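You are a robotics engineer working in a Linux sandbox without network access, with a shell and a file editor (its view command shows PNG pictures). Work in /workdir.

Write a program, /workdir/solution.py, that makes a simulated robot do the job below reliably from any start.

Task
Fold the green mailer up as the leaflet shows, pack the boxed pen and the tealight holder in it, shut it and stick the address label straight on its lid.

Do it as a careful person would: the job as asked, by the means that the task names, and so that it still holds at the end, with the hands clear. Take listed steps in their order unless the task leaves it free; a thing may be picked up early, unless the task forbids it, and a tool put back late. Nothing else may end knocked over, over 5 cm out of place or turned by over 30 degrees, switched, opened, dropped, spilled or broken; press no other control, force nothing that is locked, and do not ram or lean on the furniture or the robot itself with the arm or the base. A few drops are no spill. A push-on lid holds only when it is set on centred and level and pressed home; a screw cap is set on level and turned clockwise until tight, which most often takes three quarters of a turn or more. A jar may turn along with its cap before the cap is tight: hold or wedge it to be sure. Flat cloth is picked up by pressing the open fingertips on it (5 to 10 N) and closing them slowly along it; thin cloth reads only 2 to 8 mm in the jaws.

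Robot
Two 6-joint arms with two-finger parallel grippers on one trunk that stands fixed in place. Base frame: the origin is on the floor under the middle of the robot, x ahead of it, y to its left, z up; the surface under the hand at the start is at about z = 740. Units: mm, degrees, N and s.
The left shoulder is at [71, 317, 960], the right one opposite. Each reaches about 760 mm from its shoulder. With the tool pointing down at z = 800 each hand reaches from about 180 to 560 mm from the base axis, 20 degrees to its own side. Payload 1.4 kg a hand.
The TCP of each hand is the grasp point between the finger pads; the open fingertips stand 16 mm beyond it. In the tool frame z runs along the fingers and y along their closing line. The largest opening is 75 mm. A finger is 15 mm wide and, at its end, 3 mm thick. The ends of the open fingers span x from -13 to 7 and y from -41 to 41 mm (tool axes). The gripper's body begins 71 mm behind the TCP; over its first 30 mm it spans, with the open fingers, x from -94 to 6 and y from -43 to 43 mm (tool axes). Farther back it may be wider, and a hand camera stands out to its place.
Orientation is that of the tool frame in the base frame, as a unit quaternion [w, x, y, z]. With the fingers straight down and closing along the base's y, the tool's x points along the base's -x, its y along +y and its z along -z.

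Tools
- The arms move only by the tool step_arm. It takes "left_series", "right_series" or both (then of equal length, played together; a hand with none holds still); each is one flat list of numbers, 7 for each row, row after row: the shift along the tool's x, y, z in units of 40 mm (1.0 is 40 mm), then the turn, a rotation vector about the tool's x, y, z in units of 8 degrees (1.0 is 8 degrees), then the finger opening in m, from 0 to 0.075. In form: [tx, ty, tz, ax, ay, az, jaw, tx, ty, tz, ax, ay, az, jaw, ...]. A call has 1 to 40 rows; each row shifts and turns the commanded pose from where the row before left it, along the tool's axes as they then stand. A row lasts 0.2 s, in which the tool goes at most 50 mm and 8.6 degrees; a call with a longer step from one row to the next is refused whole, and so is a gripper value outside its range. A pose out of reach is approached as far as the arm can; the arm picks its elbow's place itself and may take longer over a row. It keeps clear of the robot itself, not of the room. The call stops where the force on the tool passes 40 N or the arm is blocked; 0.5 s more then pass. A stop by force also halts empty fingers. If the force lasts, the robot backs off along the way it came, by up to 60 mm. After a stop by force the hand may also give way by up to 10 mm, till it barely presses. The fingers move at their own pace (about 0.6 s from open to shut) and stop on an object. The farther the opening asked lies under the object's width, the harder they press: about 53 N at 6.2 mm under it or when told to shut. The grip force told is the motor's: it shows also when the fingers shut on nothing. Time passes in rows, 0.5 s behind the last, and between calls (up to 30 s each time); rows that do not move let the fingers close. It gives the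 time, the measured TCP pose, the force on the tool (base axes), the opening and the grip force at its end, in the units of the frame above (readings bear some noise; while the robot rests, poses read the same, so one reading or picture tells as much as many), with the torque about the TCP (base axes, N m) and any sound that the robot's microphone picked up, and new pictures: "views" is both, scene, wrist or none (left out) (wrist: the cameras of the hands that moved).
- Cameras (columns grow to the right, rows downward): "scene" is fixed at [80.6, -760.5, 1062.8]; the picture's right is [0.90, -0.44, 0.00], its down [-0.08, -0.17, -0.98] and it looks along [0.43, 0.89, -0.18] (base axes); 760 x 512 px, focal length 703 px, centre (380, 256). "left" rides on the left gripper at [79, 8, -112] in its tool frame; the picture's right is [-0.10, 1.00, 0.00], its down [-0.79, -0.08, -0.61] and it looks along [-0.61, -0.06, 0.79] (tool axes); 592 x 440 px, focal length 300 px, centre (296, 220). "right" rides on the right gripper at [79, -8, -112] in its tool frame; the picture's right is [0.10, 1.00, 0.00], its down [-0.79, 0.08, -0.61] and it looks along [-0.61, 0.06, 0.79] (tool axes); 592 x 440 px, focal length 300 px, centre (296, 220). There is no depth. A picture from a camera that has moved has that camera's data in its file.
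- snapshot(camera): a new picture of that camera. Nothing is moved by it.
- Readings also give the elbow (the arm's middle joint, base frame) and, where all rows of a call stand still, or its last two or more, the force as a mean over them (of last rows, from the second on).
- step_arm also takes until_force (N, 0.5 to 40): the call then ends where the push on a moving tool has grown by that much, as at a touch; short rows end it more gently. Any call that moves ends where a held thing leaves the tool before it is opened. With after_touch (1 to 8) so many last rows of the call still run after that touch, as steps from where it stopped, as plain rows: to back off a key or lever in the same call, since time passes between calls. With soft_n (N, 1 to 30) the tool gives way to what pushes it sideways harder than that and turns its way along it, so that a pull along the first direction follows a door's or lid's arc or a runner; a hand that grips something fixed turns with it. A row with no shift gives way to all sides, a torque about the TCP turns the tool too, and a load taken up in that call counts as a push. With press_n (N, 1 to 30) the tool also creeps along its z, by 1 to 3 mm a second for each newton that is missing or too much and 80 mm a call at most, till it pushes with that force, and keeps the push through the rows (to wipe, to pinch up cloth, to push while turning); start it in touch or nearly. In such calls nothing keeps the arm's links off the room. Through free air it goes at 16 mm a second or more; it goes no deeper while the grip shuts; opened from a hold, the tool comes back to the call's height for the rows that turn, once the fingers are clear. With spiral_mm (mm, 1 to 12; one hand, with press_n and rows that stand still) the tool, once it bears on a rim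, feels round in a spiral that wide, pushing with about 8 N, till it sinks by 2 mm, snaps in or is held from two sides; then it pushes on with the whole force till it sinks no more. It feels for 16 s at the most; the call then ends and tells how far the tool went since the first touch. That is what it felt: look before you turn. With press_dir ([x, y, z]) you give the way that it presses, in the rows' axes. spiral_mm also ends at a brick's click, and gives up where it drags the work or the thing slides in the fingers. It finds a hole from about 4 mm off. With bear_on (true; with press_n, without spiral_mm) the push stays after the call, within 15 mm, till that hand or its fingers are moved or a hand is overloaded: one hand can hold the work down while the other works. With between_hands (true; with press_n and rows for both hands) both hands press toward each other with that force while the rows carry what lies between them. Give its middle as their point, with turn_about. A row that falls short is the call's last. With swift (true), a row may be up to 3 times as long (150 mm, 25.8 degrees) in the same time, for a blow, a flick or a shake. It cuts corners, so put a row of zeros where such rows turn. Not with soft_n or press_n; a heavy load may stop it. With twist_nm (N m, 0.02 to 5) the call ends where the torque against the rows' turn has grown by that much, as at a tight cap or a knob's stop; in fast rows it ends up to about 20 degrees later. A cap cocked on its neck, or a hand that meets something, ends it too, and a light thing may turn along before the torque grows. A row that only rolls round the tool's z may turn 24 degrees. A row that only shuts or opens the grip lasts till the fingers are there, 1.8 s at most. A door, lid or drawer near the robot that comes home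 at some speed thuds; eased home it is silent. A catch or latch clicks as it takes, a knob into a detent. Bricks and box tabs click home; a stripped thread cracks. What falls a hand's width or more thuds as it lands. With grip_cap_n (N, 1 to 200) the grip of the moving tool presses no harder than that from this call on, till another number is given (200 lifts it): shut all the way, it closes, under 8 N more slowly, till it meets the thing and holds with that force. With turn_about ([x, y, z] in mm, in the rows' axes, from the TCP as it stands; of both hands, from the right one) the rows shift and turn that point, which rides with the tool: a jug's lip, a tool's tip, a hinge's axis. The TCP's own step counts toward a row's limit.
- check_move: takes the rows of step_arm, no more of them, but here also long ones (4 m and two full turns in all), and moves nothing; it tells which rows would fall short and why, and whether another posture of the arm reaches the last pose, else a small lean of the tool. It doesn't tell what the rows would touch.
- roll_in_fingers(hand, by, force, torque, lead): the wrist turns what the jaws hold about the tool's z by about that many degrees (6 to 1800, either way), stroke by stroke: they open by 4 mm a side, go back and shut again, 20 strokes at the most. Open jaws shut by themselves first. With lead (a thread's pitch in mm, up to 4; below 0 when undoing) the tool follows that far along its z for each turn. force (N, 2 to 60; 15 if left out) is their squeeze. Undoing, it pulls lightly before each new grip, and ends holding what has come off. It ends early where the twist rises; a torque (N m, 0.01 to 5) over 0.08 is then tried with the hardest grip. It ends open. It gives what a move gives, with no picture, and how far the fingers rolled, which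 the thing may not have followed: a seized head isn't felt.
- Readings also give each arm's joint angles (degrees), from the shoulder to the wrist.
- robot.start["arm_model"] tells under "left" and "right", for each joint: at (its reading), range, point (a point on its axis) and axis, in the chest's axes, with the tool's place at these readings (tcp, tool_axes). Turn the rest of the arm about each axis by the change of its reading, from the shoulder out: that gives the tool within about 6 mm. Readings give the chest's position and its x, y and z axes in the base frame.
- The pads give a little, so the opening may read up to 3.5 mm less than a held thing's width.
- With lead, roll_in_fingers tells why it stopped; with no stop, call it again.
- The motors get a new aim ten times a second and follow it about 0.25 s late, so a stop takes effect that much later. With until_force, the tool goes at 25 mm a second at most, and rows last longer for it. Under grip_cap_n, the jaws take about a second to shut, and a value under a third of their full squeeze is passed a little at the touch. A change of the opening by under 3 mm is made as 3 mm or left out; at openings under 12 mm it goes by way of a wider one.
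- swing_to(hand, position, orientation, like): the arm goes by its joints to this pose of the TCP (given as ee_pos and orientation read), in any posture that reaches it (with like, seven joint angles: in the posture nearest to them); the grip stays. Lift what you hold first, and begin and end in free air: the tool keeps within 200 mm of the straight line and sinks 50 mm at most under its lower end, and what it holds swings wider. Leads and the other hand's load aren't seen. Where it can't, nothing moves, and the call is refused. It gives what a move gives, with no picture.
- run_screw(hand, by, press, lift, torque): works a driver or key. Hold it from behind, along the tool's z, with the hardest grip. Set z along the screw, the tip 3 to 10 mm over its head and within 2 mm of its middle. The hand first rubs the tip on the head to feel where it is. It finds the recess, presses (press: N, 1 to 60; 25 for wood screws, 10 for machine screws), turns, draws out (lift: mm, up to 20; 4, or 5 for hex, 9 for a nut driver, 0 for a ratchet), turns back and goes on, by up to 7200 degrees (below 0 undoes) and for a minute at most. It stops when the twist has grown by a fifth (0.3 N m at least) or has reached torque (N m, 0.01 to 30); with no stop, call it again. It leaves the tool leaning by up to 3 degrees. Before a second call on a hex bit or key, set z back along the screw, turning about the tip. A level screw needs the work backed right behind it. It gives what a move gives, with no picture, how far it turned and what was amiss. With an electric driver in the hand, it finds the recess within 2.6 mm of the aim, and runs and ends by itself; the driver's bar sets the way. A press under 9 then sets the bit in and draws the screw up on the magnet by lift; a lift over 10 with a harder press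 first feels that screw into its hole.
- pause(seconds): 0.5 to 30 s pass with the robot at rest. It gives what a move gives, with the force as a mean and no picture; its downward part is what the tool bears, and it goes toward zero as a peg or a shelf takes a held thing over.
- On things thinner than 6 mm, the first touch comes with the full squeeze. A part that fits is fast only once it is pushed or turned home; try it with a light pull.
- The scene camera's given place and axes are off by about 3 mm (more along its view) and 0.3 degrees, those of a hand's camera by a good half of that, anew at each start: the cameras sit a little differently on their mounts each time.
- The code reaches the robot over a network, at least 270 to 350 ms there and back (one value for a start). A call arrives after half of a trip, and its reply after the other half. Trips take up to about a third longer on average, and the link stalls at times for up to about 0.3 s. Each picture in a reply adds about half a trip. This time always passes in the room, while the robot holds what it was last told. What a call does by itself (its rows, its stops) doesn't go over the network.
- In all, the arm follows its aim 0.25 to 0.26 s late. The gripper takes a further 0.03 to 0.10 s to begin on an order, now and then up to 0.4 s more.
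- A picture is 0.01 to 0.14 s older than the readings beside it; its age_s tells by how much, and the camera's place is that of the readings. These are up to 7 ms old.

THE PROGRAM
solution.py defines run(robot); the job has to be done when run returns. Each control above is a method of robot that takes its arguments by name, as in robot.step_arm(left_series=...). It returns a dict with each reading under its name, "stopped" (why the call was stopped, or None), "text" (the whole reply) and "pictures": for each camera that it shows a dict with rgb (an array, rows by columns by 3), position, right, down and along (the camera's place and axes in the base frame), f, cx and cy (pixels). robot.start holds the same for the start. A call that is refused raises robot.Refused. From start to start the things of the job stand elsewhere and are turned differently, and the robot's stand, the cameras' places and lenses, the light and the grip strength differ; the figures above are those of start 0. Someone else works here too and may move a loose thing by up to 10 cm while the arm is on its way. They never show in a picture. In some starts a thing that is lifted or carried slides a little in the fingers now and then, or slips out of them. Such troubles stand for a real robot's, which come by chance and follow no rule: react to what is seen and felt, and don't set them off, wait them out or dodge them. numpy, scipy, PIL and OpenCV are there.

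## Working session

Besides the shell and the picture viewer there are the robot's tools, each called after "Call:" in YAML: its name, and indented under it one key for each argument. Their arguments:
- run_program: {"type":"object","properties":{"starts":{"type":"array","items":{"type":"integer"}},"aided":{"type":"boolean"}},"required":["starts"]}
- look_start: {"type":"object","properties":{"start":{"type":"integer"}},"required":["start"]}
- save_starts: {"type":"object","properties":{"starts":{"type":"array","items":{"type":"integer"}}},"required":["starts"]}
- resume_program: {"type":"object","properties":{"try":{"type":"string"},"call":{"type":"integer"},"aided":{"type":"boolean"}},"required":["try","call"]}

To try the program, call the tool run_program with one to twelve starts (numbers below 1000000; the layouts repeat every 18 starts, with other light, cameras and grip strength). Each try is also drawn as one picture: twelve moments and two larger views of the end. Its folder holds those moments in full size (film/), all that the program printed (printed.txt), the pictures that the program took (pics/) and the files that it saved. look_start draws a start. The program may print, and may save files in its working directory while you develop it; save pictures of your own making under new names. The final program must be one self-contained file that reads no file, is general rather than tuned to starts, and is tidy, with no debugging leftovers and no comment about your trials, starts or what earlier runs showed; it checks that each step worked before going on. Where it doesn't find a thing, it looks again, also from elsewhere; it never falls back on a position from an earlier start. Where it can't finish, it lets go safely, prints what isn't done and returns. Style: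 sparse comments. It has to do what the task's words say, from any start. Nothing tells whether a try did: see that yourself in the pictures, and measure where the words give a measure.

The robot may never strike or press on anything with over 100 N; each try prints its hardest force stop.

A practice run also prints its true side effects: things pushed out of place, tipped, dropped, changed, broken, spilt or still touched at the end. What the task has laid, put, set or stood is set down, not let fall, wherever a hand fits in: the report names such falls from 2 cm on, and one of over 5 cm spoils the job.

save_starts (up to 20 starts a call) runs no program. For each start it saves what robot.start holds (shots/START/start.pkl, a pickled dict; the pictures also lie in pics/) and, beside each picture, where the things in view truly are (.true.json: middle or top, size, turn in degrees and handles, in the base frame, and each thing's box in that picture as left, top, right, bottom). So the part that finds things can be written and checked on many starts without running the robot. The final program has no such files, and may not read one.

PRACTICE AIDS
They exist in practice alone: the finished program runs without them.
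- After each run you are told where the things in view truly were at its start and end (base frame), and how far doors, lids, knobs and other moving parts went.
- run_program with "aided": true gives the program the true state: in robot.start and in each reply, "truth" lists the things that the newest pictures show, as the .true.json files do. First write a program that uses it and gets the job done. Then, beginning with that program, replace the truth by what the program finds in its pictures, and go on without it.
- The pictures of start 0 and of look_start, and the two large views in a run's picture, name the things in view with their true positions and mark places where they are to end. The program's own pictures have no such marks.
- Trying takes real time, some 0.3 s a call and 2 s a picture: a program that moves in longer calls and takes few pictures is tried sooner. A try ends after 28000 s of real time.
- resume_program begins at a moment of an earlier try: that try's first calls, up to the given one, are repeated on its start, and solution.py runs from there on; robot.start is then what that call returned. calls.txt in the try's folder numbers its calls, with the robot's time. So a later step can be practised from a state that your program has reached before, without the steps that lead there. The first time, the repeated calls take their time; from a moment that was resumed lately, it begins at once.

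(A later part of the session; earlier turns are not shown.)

```bash
cd /workdir && ls && wc -l src/*.py exp/*.py
```

```text
build.py
crop.py
dry.py
exp
mont.py
pics
runs
sheet.py
shots
solution.py
src
start0
tmp
  104 src/00_head.py
  118 src/10_kin.py
   97 src/20_card.py
  271 src/30_sight.py
   60 src/34_desk.py
   57 src/36_things.py
  240 src/40_rig.py
   58 src/45_fold.py
   38 src/50_job.py
   40 exp/base.py
   42 exp/collect.py
   83 exp/dev.py
   26 exp/e1.py
  261 exp/e2.py
   37 exp/e3.py
   12 exp/e4.py
   46 exp/e5.py
   19 exp/e6.py
 1609 total
```

```bash
cd /workdir && cat src/00_head.py src/10_kin.py src/20_card.py
```

```text
"""Folds the green mailer, packs the pen and the tealight holder, shuts it and labels it."""
import re

import cv2
import numpy as np
from scipy import ndimage
from scipy.optimize import least_squares
from scipy.sparse.csgraph import dijkstra
from scipy.spatial.distance import cdist
from scipy.spatial.transform import Rotation

DESK = 740.0
UP = np.array([0.0, 0.0, 1.0])


class Failed(Exception):
    pass


def vec(*a):
    return np.array(a, float)


def unit(v):
    return v / np.linalg.norm(v)


def wrap(a):
    return (a + 180.0) % 360.0 - 180.0


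def cosd(a):
    return np.cos(np.radians(a))


def sind(a):
    return np.sin(np.radians(a))


def atan2d(y, x):
    return np.degrees(np.arctan2(y, x))


def rx(a):
    c, s = cosd(a), sind(a)
    return np.array([[1, 0, 0], [0, c, -s], [0, s, c]])


def ry(a):
    c, s = cosd(a), sind(a)
    return np.array([[c, 0, s], [0, 1, 0], [-s, 0, c]])


def rz(a):
    c, s = cosd(a), sind(a)
    return np.array([[c, -s, 0], [s, c, 0], [0, 0, 1]])


def rot(v):
    return cv2.Rodrigues(np.radians(np.asarray(v, float)))[0]


def rotvec(R):
    w = vec(R[2, 1] - R[1, 2], R[0, 2] - R[2, 0], R[1, 0] - R[0, 1]) / 2
    s, c = np.linalg.norm(w), (np.trace(R) - 1) / 2
    if c < -0.9:
        return np.degrees(Rotation.from_matrix(R).as_rotvec())
    return w * atan2d(s, c) / max(s, 1e-12)


def pose(p=(0, 0, 0), R=np.eye(3)):
    T = np.eye(4)
    T[:3, :3], T[:3, 3] = R, p
    return T


def inv(T):
    return pose(-T[:3, :3].T @ T[:3, 3], T[:3, :3].T)


def apply(T, P):
    return np.asarray(P, float) @ T[:3, :3].T + T[:3, 3]


def shifted(T, d):
    return pose(T[:3, 3] + d, T[:3, :3])


def blend(A, B, s):
    turn = rot(s * rotvec(A[:3, :3].T @ B[:3, :3]))
    return pose(A[:3, 3] + s * (B[:3, 3] - A[:3, 3]), A[:3, :3] @ turn)


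def apart(A, B):
    return np.linalg.norm(A[:3, 3] - B[:3, 3]), np.linalg.norm(rotvec(A[:3, :3].T @ B[:3, :3]))


def turn_about(point, turn):
    R = rot(turn)
    return pose(point - R @ np.asarray(point, float), R)


def grid(*axes):
    return np.stack(np.meshgrid(*axes, indexing='ij'), -1).reshape(-1, len(axes)).astype(float)
# ---------------------------------------------------------------- arm geometry

DOWN = np.diag([-1.0, 1.0, -1.0])
SIDE = {'left': 1, 'right': -1}
SHOULDER_Z = 960.0
UPPER, FORE, FORE_BEND = 264.0, np.hypot(245.0, 60.0), atan2d(60.0, 245.0)
WRIST_TO_TCP = vec(44.0, 0.0, 166.3)
LIMITS = np.array([[-140, 140], [-88, 118], [14, 175], [-88, 88], [-88, 88], [-118, 118]], float)


def arm_base(side):
    return vec(60.0, 300.0 * SIDE[side], SHOULDER_Z)


def chain(side, q):
    """Tool pose, and a point and the axis of each joint."""
    R0 = rz(q[0])
    p0 = arm_base(side)
    p1 = p0 + R0 @ vec(20, 0, 0)
    p2 = p1 + R0 @ ry(q[1]) @ vec(0, 0, UPPER)
    p3 = p2 + R0 @ ry(q[1] + q[2] - 90) @ vec(245, 0, 60)
    R3 = R0 @ ry(q[1] + q[2] + q[3] - 180)
    p4 = p3 + R3 @ vec(0, 0, -74)
    R4 = R3 @ rx(q[4])
    R = R4 @ rz(q[5]) @ DOWN
    axes = np.array([UP, R0[:, 1], R0[:, 1], R0[:, 1], R3[:, 0], R4[:, 2]])
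    return pose(p4 + R @ WRIST_TO_TCP, R), np.array([p0, p1, p2, p3, p4, p4]), axes


def solve_arm(side, T):
    """Joint angles for tool poses, and the least margin (degrees or half millimetres) to any limit."""
    x, y, z = np.moveaxis(T[..., :3, 3] - T[..., :3, :3] @ WRIST_TO_TCP - arm_base(side), -1, 0)
    yaw, M = atan2d(y, x), np.moveaxis(T[..., :3, :3] @ DOWN, (-2, -1), (0, 1))
    ahead, beside = cosd(yaw) * M[0] + sind(yaw) * M[1], cosd(yaw) * M[1] - sind(yaw) * M[0]
    pitch, spin = atan2d(ahead[2], M[2, 2]), atan2d(beside[0], beside[1])
    roll = -np.degrees(np.arcsin(np.clip(beside[2], -1, 1)))
    r, h = np.hypot(x, y) - 20 + 74 * sind(pitch), z + 74 * cosd(pitch)
    d = np.hypot(r, h)
    bend = np.degrees(np.arccos(np.clip((d * d - UPPER ** 2 - FORE ** 2) / (2 * UPPER * FORE), -1, 1)))
    shoulder = atan2d(r, h) - atan2d(FORE * sind(bend), UPPER + FORE * cosd(bend))
    elbow = bend + FORE_BEND
    q = np.stack([yaw, shoulder, elbow, pitch + 180 - shoulder - elbow, roll, spin], -1)
    slack = np.minimum(q - LIMITS[:, 0], LIMITS[:, 1] - q)
    slack[..., 2] = np.minimum(LIMITS[2, 1] - elbow, (UPPER + FORE - d) / 2)
    return q, slack.min(-1)


# Errors of the readings: joint offsets, give under gravity, tool offset, base offset.
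ERROR_SPREAD = vec(2, 2, 2, 3, 2, 2, .001, .1, .15, .5, .6, .1, 4, 4, 4, .5, .5, .5, 9, 9, 6, .7, .7, .7)


def true_pose(side, q, error):
    T, points, axes = chain(side, q)
    masses = ((1, (points[1] + points[2]) / 2, 1.3), (2, (points[2] + points[3]) / 2, 1.0),
              (3, (points[3] + points[4]) / 2, 0.45), (4, points[4], 0.4), (5, apply(T, (-40, 0, -90)), 0.7))
    torque = np.zeros(6)
    for last, centre, mass in masses:
        lever = centre - points[:last + 1]
        torque[:last + 1] += (axes[:last + 1, 1] * lever[:, 0] - axes[:last + 1, 0] * lever[:, 1]) * mass * 0.00981
    base = pose(arm_base(side))
    mount = base @ pose(error[18:21], rot(error[21:24])) @ inv(base)
    return mount @ chain(side, q + error[:6] + error[6:12] * torque)[0] @ pose(error[12:15], rot(error[15:18]))


def joints_for(side, T, error):
    """The joint readings at which the tool is truly at T, and their margin."""
    aim = T
    for _ in range(3):
        aim = aim @ inv(true_pose(side, solve_arm(side, aim)[0], error)) @ T
    return solve_arm(side, aim)


def read_pose(reply, side):
    w, x, y, z = reply[side + '_orientation']
    return pose(reply[side + '_ee_pos'], Rotation.from_quat([x, y, z, w]).as_matrix())


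# ---------------------------------------------------------------- shape of a hand

TIP = vec(0.0, 0.0, 16.5)
# Cuts through a finger: z, its two ends in x, its thickness.
FINGER = np.array([[16, -6, 6, 3], [0, -19, 6, 5], [-13, -31, 6, 7.5], [-35, -55, 6, 17], [-52, -88, 6, 23],
                   [-68, -94, 6, 23]], float)


def finger_points(jaw, sign):
    points = []
    for z in np.arange(16, -70, -7.0):
        back, front, thick = (np.interp(-z, -FINGER[:, 0], FINGER[:, k]) for k in (1, 2, 3))
        for x in np.linspace(back, front, 2 + int((front - back) / 14)):
            points += [(x, sign * jaw / 2, z), (x, sign * (jaw / 2 + thick), z)]
    return np.array(points)


def rod(a, b, radius):
    count = 2 + int(np.linalg.norm(np.subtract(a, b)) / max(radius, 10) * 1.2)
    return np.c_[np.linspace(a, b, count), np.full(count, radius)]


def hand_parts(side, jaw):
    """Fingers, body, wrist, boom and camera as rows of balls (x, y, z, radius) in the tool frame."""
    fingers = [finger_points(jaw, sign) for sign in (1, -1)]
    body = grid(np.linspace(-86, -4, 6), np.linspace(-38, 38, 6), [-80])
    body = np.vstack([body, grid([-72, -16], [-34, 34], [-102])])
    camera = (85, 8 * SIDE[side], -120)
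    return [np.c_[f, np.zeros(len(f))] for f in fingers] + [
        np.c_[body, np.full(len(body), 11.0)], rod((-44, 0, -112), (-44, 0, -175), 33),
        rod((-15, 2 * SIDE[side], -128), camera, 7), rod(camera, camera, 17)]


def arm_parts(side, q, T, jaw):
    """The same in the base frame, then the wrist's motors and the links."""
    plain, points, axes = chain(side, q)
    ahead = rz(q[0]) @ ry(q[1] + q[2] - 90)
    wrist, bend, near, far = apply(T @ inv(plain), [points[4], points[3], points[4] + 50 * axes[4], points[4] + 72 * axes[4]])
    parts = [np.c_[apply(T, p[:, :3]), p[:, 3]] for p in hand_parts(side, jaw)]
    return parts + [rod(near, far, 36), rod(near, bend, 30), rod(wrist, bend, 38),
                    rod(bend, points[2] + ahead @ vec(40, 0, 60), 36), rod(points[2], points[1], 46)]
# ---------------------------------------------------------------- the blank
# Mailer frame: u to the right, v to the lid, z up from the desk, origin in the middle of the base.

CARD = 2.6
OUT = {'right': 1, 'left': -1}
OTHER = {'right': 'left', 'left': 'right'}
HALF_U, HALF_V, HEIGHT = 98.3, 59.0, 69.0
EAR_U, WING_U, LID = 94.8, 87.0, 114.5


class Panel:
    """A convex piece of card; the outline's last side is the crease to its parent."""

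    def __init__(self, name, parent, outline, cut):
        self.name, self.parent = name, parent
        self.corners = np.c_[np.array(outline, float), np.full(len(outline), CARD / 2)]
        self.middle = self.corners.mean(0)
        sides = np.roll(self.corners, -1, 0) - self.corners
        normals = np.cross(sides, UP) / np.linalg.norm(sides, axis=1)[:, None]
        self.normals = normals * np.sign(((self.corners - self.middle) * normals).sum(1))[:, None]
        self.offsets = (self.normals * self.corners).sum(1)
        self.pivot, self.axis = self.corners[0], np.cross(UP, self.normals[-1])
        rim = []
        for k, side in enumerate(sides):
            length = np.linalg.norm(side)
            count = max(1, int(length / 5))
            rim += [np.r_[self.corners[k] + side * t, self.normals[k], cut[k] == 'c']
                    for t in (np.arange(count) + 0.5) / count if length > 8 and cut[k] != '-']
        self.rim = np.array(rim)

    def outside(self, P):
        return (P @ self.normals.T - self.offsets).max(-1)


def make_panels():
    def both(half):
        return half + [(-u, v) for u, v in half[::-1]]

    # Sides are c: cut, f: fold, -: of no use to the eye.
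    panels = [Panel('base', None, both([(HALF_U, -HALF_V), (HALF_U, HALF_V)]), 'ffff'),
              Panel('front', 'base', both([(EAR_U, -HALF_V), (EAR_U, -128.3), (12, -128.3)]), 'fc-cff'),
              Panel('back', 'base', both([(EAR_U, HALF_V), (EAR_U, 128)]), 'ffff'),
              Panel('lid', 'back', both([(WING_U, 128), (WING_U, 242.5)]), 'ffff'),
              Panel('tuck', 'lid', both([(82, 242.5), (82, 286), (79.4, 296), (72, 303.2), (62, 305.8)]), 'cccccccccf')]
    ear = [(EAR_U, 64), (149.7, 64), (149.7, 111), (124.6, 124.7), (EAR_U, 126)]
    wing = [(WING_U, 130), (92, 131), (110, 138), (131, 157), (146.5, 180), (146.5, 216), (WING_U, 236.7)]
    for side, s in OUT.items():
        def strip(near, near_v, far, far_v):
            return [(s * near, -near_v), (s * far, -far_v), (s * far, far_v), (s * near, near_v)]

        panels += [Panel(side + ' front ear', 'front', [(s * u, -v) for u, v in ear], 'ccccf'),
                   Panel(side + ' back ear', 'back', [(s * u, v) for u, v in ear], 'ccccf'),
                   Panel(side + ' outer', 'base', strip(HALF_U, 60.6, 167.4, 60.6), 'cfcf'),
                   Panel(side + ' top', side + ' outer', strip(167.4, 56.6, 174, 56.6), '-f-f'),
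                   Panel(side + ' inner', side + ' top', strip(174, 56.4, 241.3, 53.4), 'cccf'),
                   Panel(side + ' wing', 'lid', [(s * u, v) for u, v in wing], '-cccccf')]
    return panels


PANELS = make_panels()
INDEX = {p.name: k for k, p in enumerate(PANELS)}
FOLDS = [p.name for p in PANELS[1:]]
CARRIES = np.eye(len(PANELS))
for _k, _panel in enumerate(PANELS[1:], 1):
    CARRIES[_k] += CARRIES[INDEX[_panel.parent]]


def mailer_frame(place):
    return pose((place[0], place[1], DESK), rz(place[2]))


def panel_frames(M, angles):
    frames = [M]
    for panel, angle in zip(PANELS[1:], angles):
        frames.append(frames[INDEX[panel.parent]] @ turn_about(panel.pivot, panel.axis * angle))
    return frames


def card_distance(frames, balls):
    """Distance of each ball from each panel."""
    rows = []
    for panel, T in zip(PANELS, frames):
        P = apply(inv(T), balls[:, :3])
        rows.append(np.hypot(np.maximum(panel.outside(P), 0), P[:, 2] - CARD / 2) - CARD / 2 - balls[:, 3])
    return np.array(rows)


def card_hit(frames, eye, P):
    """For rays from the eye through the points P: how far along (1 is at P) they first meet card."""
    first = np.full(len(P), np.inf)
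    for panel, T in zip(PANELS, frames):
        e, Q = apply(inv(T), eye), apply(inv(T), P)
        face = CARD if e[2] > CARD / 2 else 0.0
        t = (face - e[2]) / np.where(np.abs(Q[:, 2] - e[2]) < 1e-6, 1e-6, Q[:, 2] - e[2])
        hit = (t > 0) & (panel.outside(e + (Q - e) * t[:, None]) < 0)
        first[hit] = np.minimum(first[hit], t[hit])
    return first
```

```bash
cd /workdir && cat src/40_rig.py src/45_fold.py src/50_job.py
```

```text
# ---------------------------------------------------------------- moving the arms

LAG = vec(0.15, 0.34, 0.25, 0.22, 0.2, 0.2)
STIFFNESS = vec(80, 80, 80, 30, 25, 25)
PLINTH = vec(-90, -520, 780), vec(172, 520, 872)


def tip_at(point, R, tip=TIP):
    return pose(np.asarray(point, float) - R @ tip, R)


class Arm:
    def __init__(self, side, reply):
        self.side, self.jaw = side, 75.0
        self.reset(reply)

    def reset(self, reply):
        self.command = read_pose(reply, self.side)
        self.joints = solve_arm(self.side, self.command)[0]
        self.lean, self.trim, self.push, self.rests = np.zeros(6), np.zeros(6), np.zeros(3), 0.2

    def rested(self, reply):
        """Where the free hand comes to rest tells what pose the robot is really aiming at."""
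        self.rests += 1
        expected, found = chain(self.side, self.joints + self.trim)[0], read_pose(reply, self.side)
        nearer = blend(expected, found, max(0.15, 1 / self.rests, 1 - 3 / (apart(expected, found)[0] + 0.1)))
        self.command = nearer @ inv(expected) @ self.command

    def lead_in(self, steps):
        joints, jaw, push = steps[0]
        return [(self.joints + s * (joints - self.joints), jaw, s * push) for s in (0.25, 0.5, 0.75)] + steps

    def row(self, joints, jaw, push):
        """Rows that take the joints there, allowing for their friction and for a push on something."""
        self.lean = np.clip(self.lean + (joints - self.joints) / 0.15, -1, 1)
        self.trim *= np.exp(-np.abs(joints - self.joints) / 10)
        self.joints, self.jaw, self.push = joints, jaw, push
        T, points, axes = chain(self.side, joints)
        torque = np.cross(axes, apply(T, TIP) - points) @ push / 1000
        goal = chain(self.side, joints + self.lean * LAG + self.trim + np.degrees(torque / STIFFNESS))[0]
        step, self.command = inv(self.command) @ goal, goal
        return list(step[:3, 3] / 40) + list(rotvec(step[:3, :3]) / 8) + [np.clip(jaw, 0, 75) / 1000]


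class Rig:
    """The robot, moved by true poses."""

    def __init__(self, robot):
        self.robot, self.reply = robot, robot.start
        self.arms = {side: Arm(side, self.reply) for side in SIDE}
        self.track, self.holder = Tracker(), None
        self.blocks = [(pose((PLINTH[0] + PLINTH[1]) / 2), (PLINTH[1] - PLINTH[0]) / 2)]

    def read_joints(self, side):
        return solve_arm(side, read_pose(self.reply, side))[0]

    def tool(self, side):
        return true_pose(side, self.read_joints(side), self.track.error(side))

    def aim(self, side):
        return true_pose(side, self.arms[side].joints, self.track.error(side))

    def gap(self, side):
        return self.reply[side + '_finger_gap']

    def parts(self, side):
        return arm_parts(side, self.read_joints(side), self.tool(side), self.gap(side))

    def views(self):
        views = [View(name, picture) for name, picture in self.reply.get('pictures', {}).items()]
        for view in views:
            if view.name != 'scene':
                view.joints = self.read_joints(view.name)
                self.track.mount.setdefault(view.name, inv(read_pose(self.reply, view.name)) @ view.given)
            view.T = self.track.camera(view)
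            for side in SIDE:
                view.hide(self.parts(side)[:3] if side == view.name else self.parts(side))
        return views

    def play(self, steps, watch=False, **options):
        """Plays lists of (joints, jaw, push), one for each arm that moves; tells whether all of it ran."""
        count, views = max(len(s) for s in steps.values()), options.pop('views', None)
        steps = {side: s + s[-1:] * (count - len(s)) for side, s in steps.items()}
        if self.holder and self.holder not in steps:
            arm = self.arms[self.holder]
            steps[self.holder] = [(arm.joints, arm.jaw, np.r_[-0.6 * push[:2], arm.push[2]])
                                  for _, _, push in steps[OTHER[self.holder]]]
        while count:
            series = {side + '_series': [float(n) for step in s[:40] for n in self.arms[side].row(*step)]
                      for side, s in steps.items()}
            if views and count <= 40:
                series['views'] = views
            self.reply = self.robot.step_arm(**series, **options)
            if self.reply['stopped'] or 'short' in self.reply['text']:
                for side in steps:
                    self.arms[side].reset(self.reply)
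                slip = re.search(r'row (\d+).*held thing left', self.reply['text'])
                if watch or not slip:
                    return False
                steps = {side: self.arms[side].lead_in(s[int(slip[1]) - 1:]) for side, s in steps.items()}
            else:
                steps = {side: s[40:] for side, s in steps.items()}
            count = max(len(s) for s in steps.values())
        return True

    def line(self, side, poses, jaw=None, push=None, speed=12.0, turn=5.0, tip=TIP):
        """Steps along straight lines through true poses, each with its jaw opening and its push."""
        arm, error, offset = self.arms[side], self.track.error(side), pose(tip)
        jaws = np.broadcast_to(arm.jaw if jaw is None else jaw, len(poses))
        pushes = np.broadcast_to(arm.push if push is None else push, (len(poses), 3))
        last, steps = (self.aim(side) @ offset, arm.jaw, arm.push), []
        for goal in zip([T @ offset for T in poses], jaws, pushes):
            distance, angle = apart(last[0], goal[0])
            count = int(np.ceil(max(distance / speed, angle / turn, abs(goal[1] - last[1]) / 15,
                                    np.linalg.norm(goal[2] - last[2]) / 5, 1)))
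            for s in np.arange(1, count + 1) / count:
                joints, margin = joints_for(side, blend(last[0], goal[0], s) @ inv(offset), error)
                if margin < 0.5:
                    raise Failed(f'the {side} arm does not reach there')
                steps.append((joints, last[1] + s * (goal[1] - last[1]), last[2] + s * (goal[2] - last[2])))
            last = goal
        return steps

    def move(self, side, poses, jaw=None, push=None, speed=12.0, turn=5.0, tip=TIP, **options):
        return self.play({side: self.line(side, poses, jaw, push, speed, turn, tip)}, **options)

    def settle(self, side, within=1.0):
        """Takes up what friction has left between the aim and the free hand."""
        arm = self.arms[side]
        for _ in range(3):
            if np.linalg.norm(apply(self.tool(side), TIP) - apply(self.aim(side), TIP)) < within:
                return
            arm.trim += np.clip(arm.joints - self.read_joints(side), -1.5, 1.5) * 0.8
            self.play({side: [(arm.joints, arm.jaw, arm.push)]})

    def room(self, side, joints, jaw, frames, others):
        """The least distance of an arm in this posture from everything known."""
        balls = np.vstack(arm_parts(side, joints, true_pose(side, joints, self.track.error(side)), jaw)[:-1])
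        P, radius = balls[:, :3], balls[:, 3]
        least = min((P[:, 2] - radius).min() - DESK, card_distance(frames, balls).min(),
                    (cdist(P, others[:, :3]) - radius[:, None] - others[:, 3]).min() - 8)
        for T, half in self.blocks:
            beyond = np.maximum(np.abs(apply(inv(T), P)) - half, 0)
            least = min(least, (np.linalg.norm(beyond, axis=1) - radius).min())
        return least

    def route(self, side, goal, jaw):
        """Postures that take an arm to the goal through free air."""
        error, frames, others = self.track.error(side), self.track.frames(), np.vstack(self.parts(OTHER[side]))
        first, (last, margin) = self.arms[side].joints, joints_for(side, goal, error)
        if margin < 0.5:
            raise Failed(f'the {side} arm does not reach there')
        ends = [self.room(side, q, w, frames, others) for q, w in ((first, self.arms[side].jaw), (last, jaw))]
        spots = [apply(chain(side, q)[0], TIP) for q in (first, last)]

        def spare(a, b):
            distance, angle = apart(chain(side, a)[0], chain(side, b)[0])
            least = 0.0
            for q in np.linspace(a, b, 3 + int(max(distance / 22, angle / 9)))[1:-1]:
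                here = apply(chain(side, q)[0], TIP)
                need = min(15.0, *(room - 2 + 0.1 * np.linalg.norm(here - spot) for room, spot in zip(ends, spots)))
                least = min(least, self.room(side, q, jaw, frames, others) - need)
                if least < -25:
                    break
            return least

        def retreats(T):
            away = arm_base(side) - T[:3, 3]
            poses = [shifted(T, UP * 60), T @ pose((0, 0, -70)), shifted(T, UP * 130), T @ pose((0, 0, -140)),
                     shifted(T, vec(0, SIDE[side] * 90, 90)), shifted(T, unit(away) * 90 + UP * 70)]
            return [q for q, margin in (joints_for(side, P, error) for P in poses) if margin > 1]

        nodes = [first, last, solve_arm(side, PARK[side])[0]] + retreats(self.aim(side)) + retreats(goal)
        weights, known = vec(6, 5, 4, 2, 2, 1), {}
        cost = np.array([[20 + np.linalg.norm((a - b) * weights) for b in nodes] for a in nodes])
        while True:
            before, path = dijkstra(cost, indices=0, return_predecessors=True)[1], [1]
            while path[0] != 0:
                path.insert(0, before[path[0]])
            fresh = [leg for leg in zip(path[:-1], path[1:]) if leg not in known]
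            if not fresh:
                return [nodes[k] for k in path]
            for i, k in fresh:
                known[i, k] = known[k, i] = spare(nodes[i], nodes[k])
                cost[i, k] = cost[k, i] = cost[i, k] + (known[i, k] < 0) * (3000 - 500 * known[i, k])

    def way(self, side, goal, jaw=None, pace=1.0):
        jaw = self.arms[side].jaw if jaw is None else jaw
        postures, steps = self.route(side, goal, jaw), []
        for a, b in zip(postures[:-1], postures[1:]):
            poses = [chain(side, q)[0] for q in np.linspace(a, b, 9)]
            distance, angle = 8 * np.max([apart(A, B) for A, B in zip(poses[:-1], poses[1:])], axis=0)
            count = int(np.ceil(max(distance / 40, angle / 7, 0.01) / pace))
            steps += [(q, jaw, np.zeros(3)) for q in np.linspace(a, b, count + 1)[1:]]
        return steps

    def travel(self, side, goal, jaw=None, pace=1.0, **options):
        steps = self.way(side, goal, jaw, pace)
        if not self.play({side: steps + steps[-1:]}, **options):
            raise Failed(f'the {side} arm was stopped on its way')
        self.arms[side].rested(self.reply)

    def park(self, *sides):
        for side in sides:
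            self.travel(side, PARK[side])


PARK = {side: pose((300, 340 * SIDE[side], 950), rz(-20 * SIDE[side]) @ ry(-10) @ DOWN) for side in SIDE}


class Hand:
    """A hand led in the mailer's frame as the right one would be; the left one does the mirror image."""

    def __init__(self, rig, side, M=None):
        self.rig, self.side, self.M = rig, side, rig.track.M if M is None else M
        self.flip, self.tip = vec(OUT[side], 1, 1), TIP

    def finger(self, x, y):
        self.tip = TIP + vec(x, y * OUT[self.side], 0)
        return self

    def put(self, point, R):
        return self.M @ tip_at(self.flip * point, self.flip[:, None] * R * vec(1, OUT[self.side], 1), self.tip)

    def at(self, point, camera, out=0.0, back=0.0):
        """The tip at a point; the camera sticks out toward an angle, and the tool leans outward and back."""
        return self.put(point, rot((-back, out, 0)) @ rz(camera) @ rx(180))

    def force(self, push):
        return None if push is None else (self.flip * np.asarray(push, float)) @ self.M[:3, :3].T

    def travel(self, T, jaw=None, **options):
        self.rig.travel(self.side, T, jaw, **options)

    def steps(self, poses, jaw=None, push=None, speed=12.0, turn=5.0):
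        return self.rig.line(self.side, poses, jaw, self.force(push), speed, turn, self.tip)

    def move(self, poses, jaw=None, push=None, speed=12.0, turn=5.0, **options):
        if not self.rig.play({self.side: self.steps(poses, jaw, push, speed, turn)}, **options):
            raise Failed(f'the {self.side} arm was stopped')
# ---------------------------------------------------------------- bending a crease

SPRING = 0.06
GIVE = 0.5


def set_after(angle):
    """Where a crease comes to rest after it was bent so far."""
    return max(0.0, 0.6 * (angle - 15))


def bend_for(rest):
    return 15 + rest / 0.6


class Crease:
    """Places round the crease of a panel, in a hand's frame."""

    def __init__(self, hand, name, **folds):
        track, panel = hand.rig.track, PANELS[INDEX[name]]
        angles = [folds.get(fold, track.angle(fold)) for fold in FOLDS]
        F = panel_frames(np.eye(4), angles)[INDEX[panel.parent]]
        self.origin = hand.flip * apply(F, (panel.corners[0] + panel.corners[-1]) / 2)
        self.flat, self.up = hand.flip * (F[:3, :3] @ -panel.normals[-1]), hand.flip * F[:3, 2]
        self.along = np.cross(self.flat, self.up)
        self.along *= np.sign(self.along[np.abs(self.along).argmax()])
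        self.length, self.rest = np.linalg.norm(panel.corners[0] - panel.corners[-1]), max(0.0, track.angle(name))

    def radial(self, a):
        return cosd(a) * self.flat + sind(a) * self.up

    def normal(self, a):
        return self.radial(a + 90)

    def point(self, a, radius, along=0.0, behind=0.0):
        return self.origin + radius * self.radial(a) + along * self.along - behind * self.normal(a)

    def force(self, a, radius):
        return SPRING * self.length * max(0.0, a - max(self.rest, set_after(a))) / radius


def sweep(hand, stroke, angles, chunk=2, extra=0.0, most=8.0, report=None):
    """Plays stroke(angle) = (pose, jaw, push, way) and adds to the push along the way till the tip keeps up."""
    rig = hand.rig
    for first in range(0, len(angles), chunk):
        poses, jaws, pushes, ways = zip(*[stroke(a) for a in angles[first:first + chunk]])
        hand.move(poses, jaws, [push + extra * way for push, way in zip(pushes, ways)], speed=8)
        lag = (apply(rig.aim(hand.side), hand.tip) - apply(rig.tool(hand.side), hand.tip)) @ hand.force(ways[-1])
        if report:
            report(angles[first:first + chunk][-1], pushes[-1] @ ways[-1] + extra, lag)
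        extra = np.clip(extra + 0.25 * lag, -most, most)
    return extra


def ramp(x, table):
    """The row for x in a table whose first column rises."""
    table = np.array(table, float)
    return [np.interp(x, table[:, 0], column) for column in table.T[1:]]
# ---------------------------------------------------------------- finding the way round

SURVEY = ((0, 0, 0), (-25, 20, -85), (-20, -25, 85), (10, 25, 50), (-40, 0, 0), (5, -30, -50), (-30, 0, 60), (-30, 0, -60))


def look(rig, *cameras):
    """Takes pictures and brings the mailer's place and folds up to date."""
    views = []
    for camera in cameras:
        rig.reply = {**rig.reply, **rig.robot.snapshot(camera=camera)}
        views += rig.views()
    return [view for view in views if rig.track.fit(view)]


def find_blank(rig):
    """Finds the flat blank, and learns from it where hands and cameras truly are."""
    track, views = rig.track, rig.views()
    track.x[PLACE] = 390, 0, -80
    track.search([view for view in views if view.name == 'scene'], 240, 100)
    for view in views:
        track.fit(view)
    rig.park('right', 'left')
    for side in SIDE:
        taken, others = 0, np.vstack(rig.parts(OTHER[side]))
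        for pitch, roll, spin in SURVEY:
            spot = apply(track.M, (-30 * SIDE[side], 20, 0))
            way = spot - arm_base(side)
            R = rz(atan2d(way[1], way[0])) @ ry(pitch) @ rx(roll) @ rz(spin) @ DOWN
            T = tip_at(spot - 115 * R[:, 2], R)
            joints, margin = joints_for(side, T, track.error(side))
            if taken == 6 or margin < 4 or rig.room(side, joints, 75, track.frames(), others) < 30:
                continue
            rig.travel(side, T, views='wrist')
            view = rig.views()[0]
            if not taken:
                track.mount[side], _ = camera_mount(view, track.mount[side], rig.gap(side))
            taken += track.fit(view)
        rig.park(side)
```

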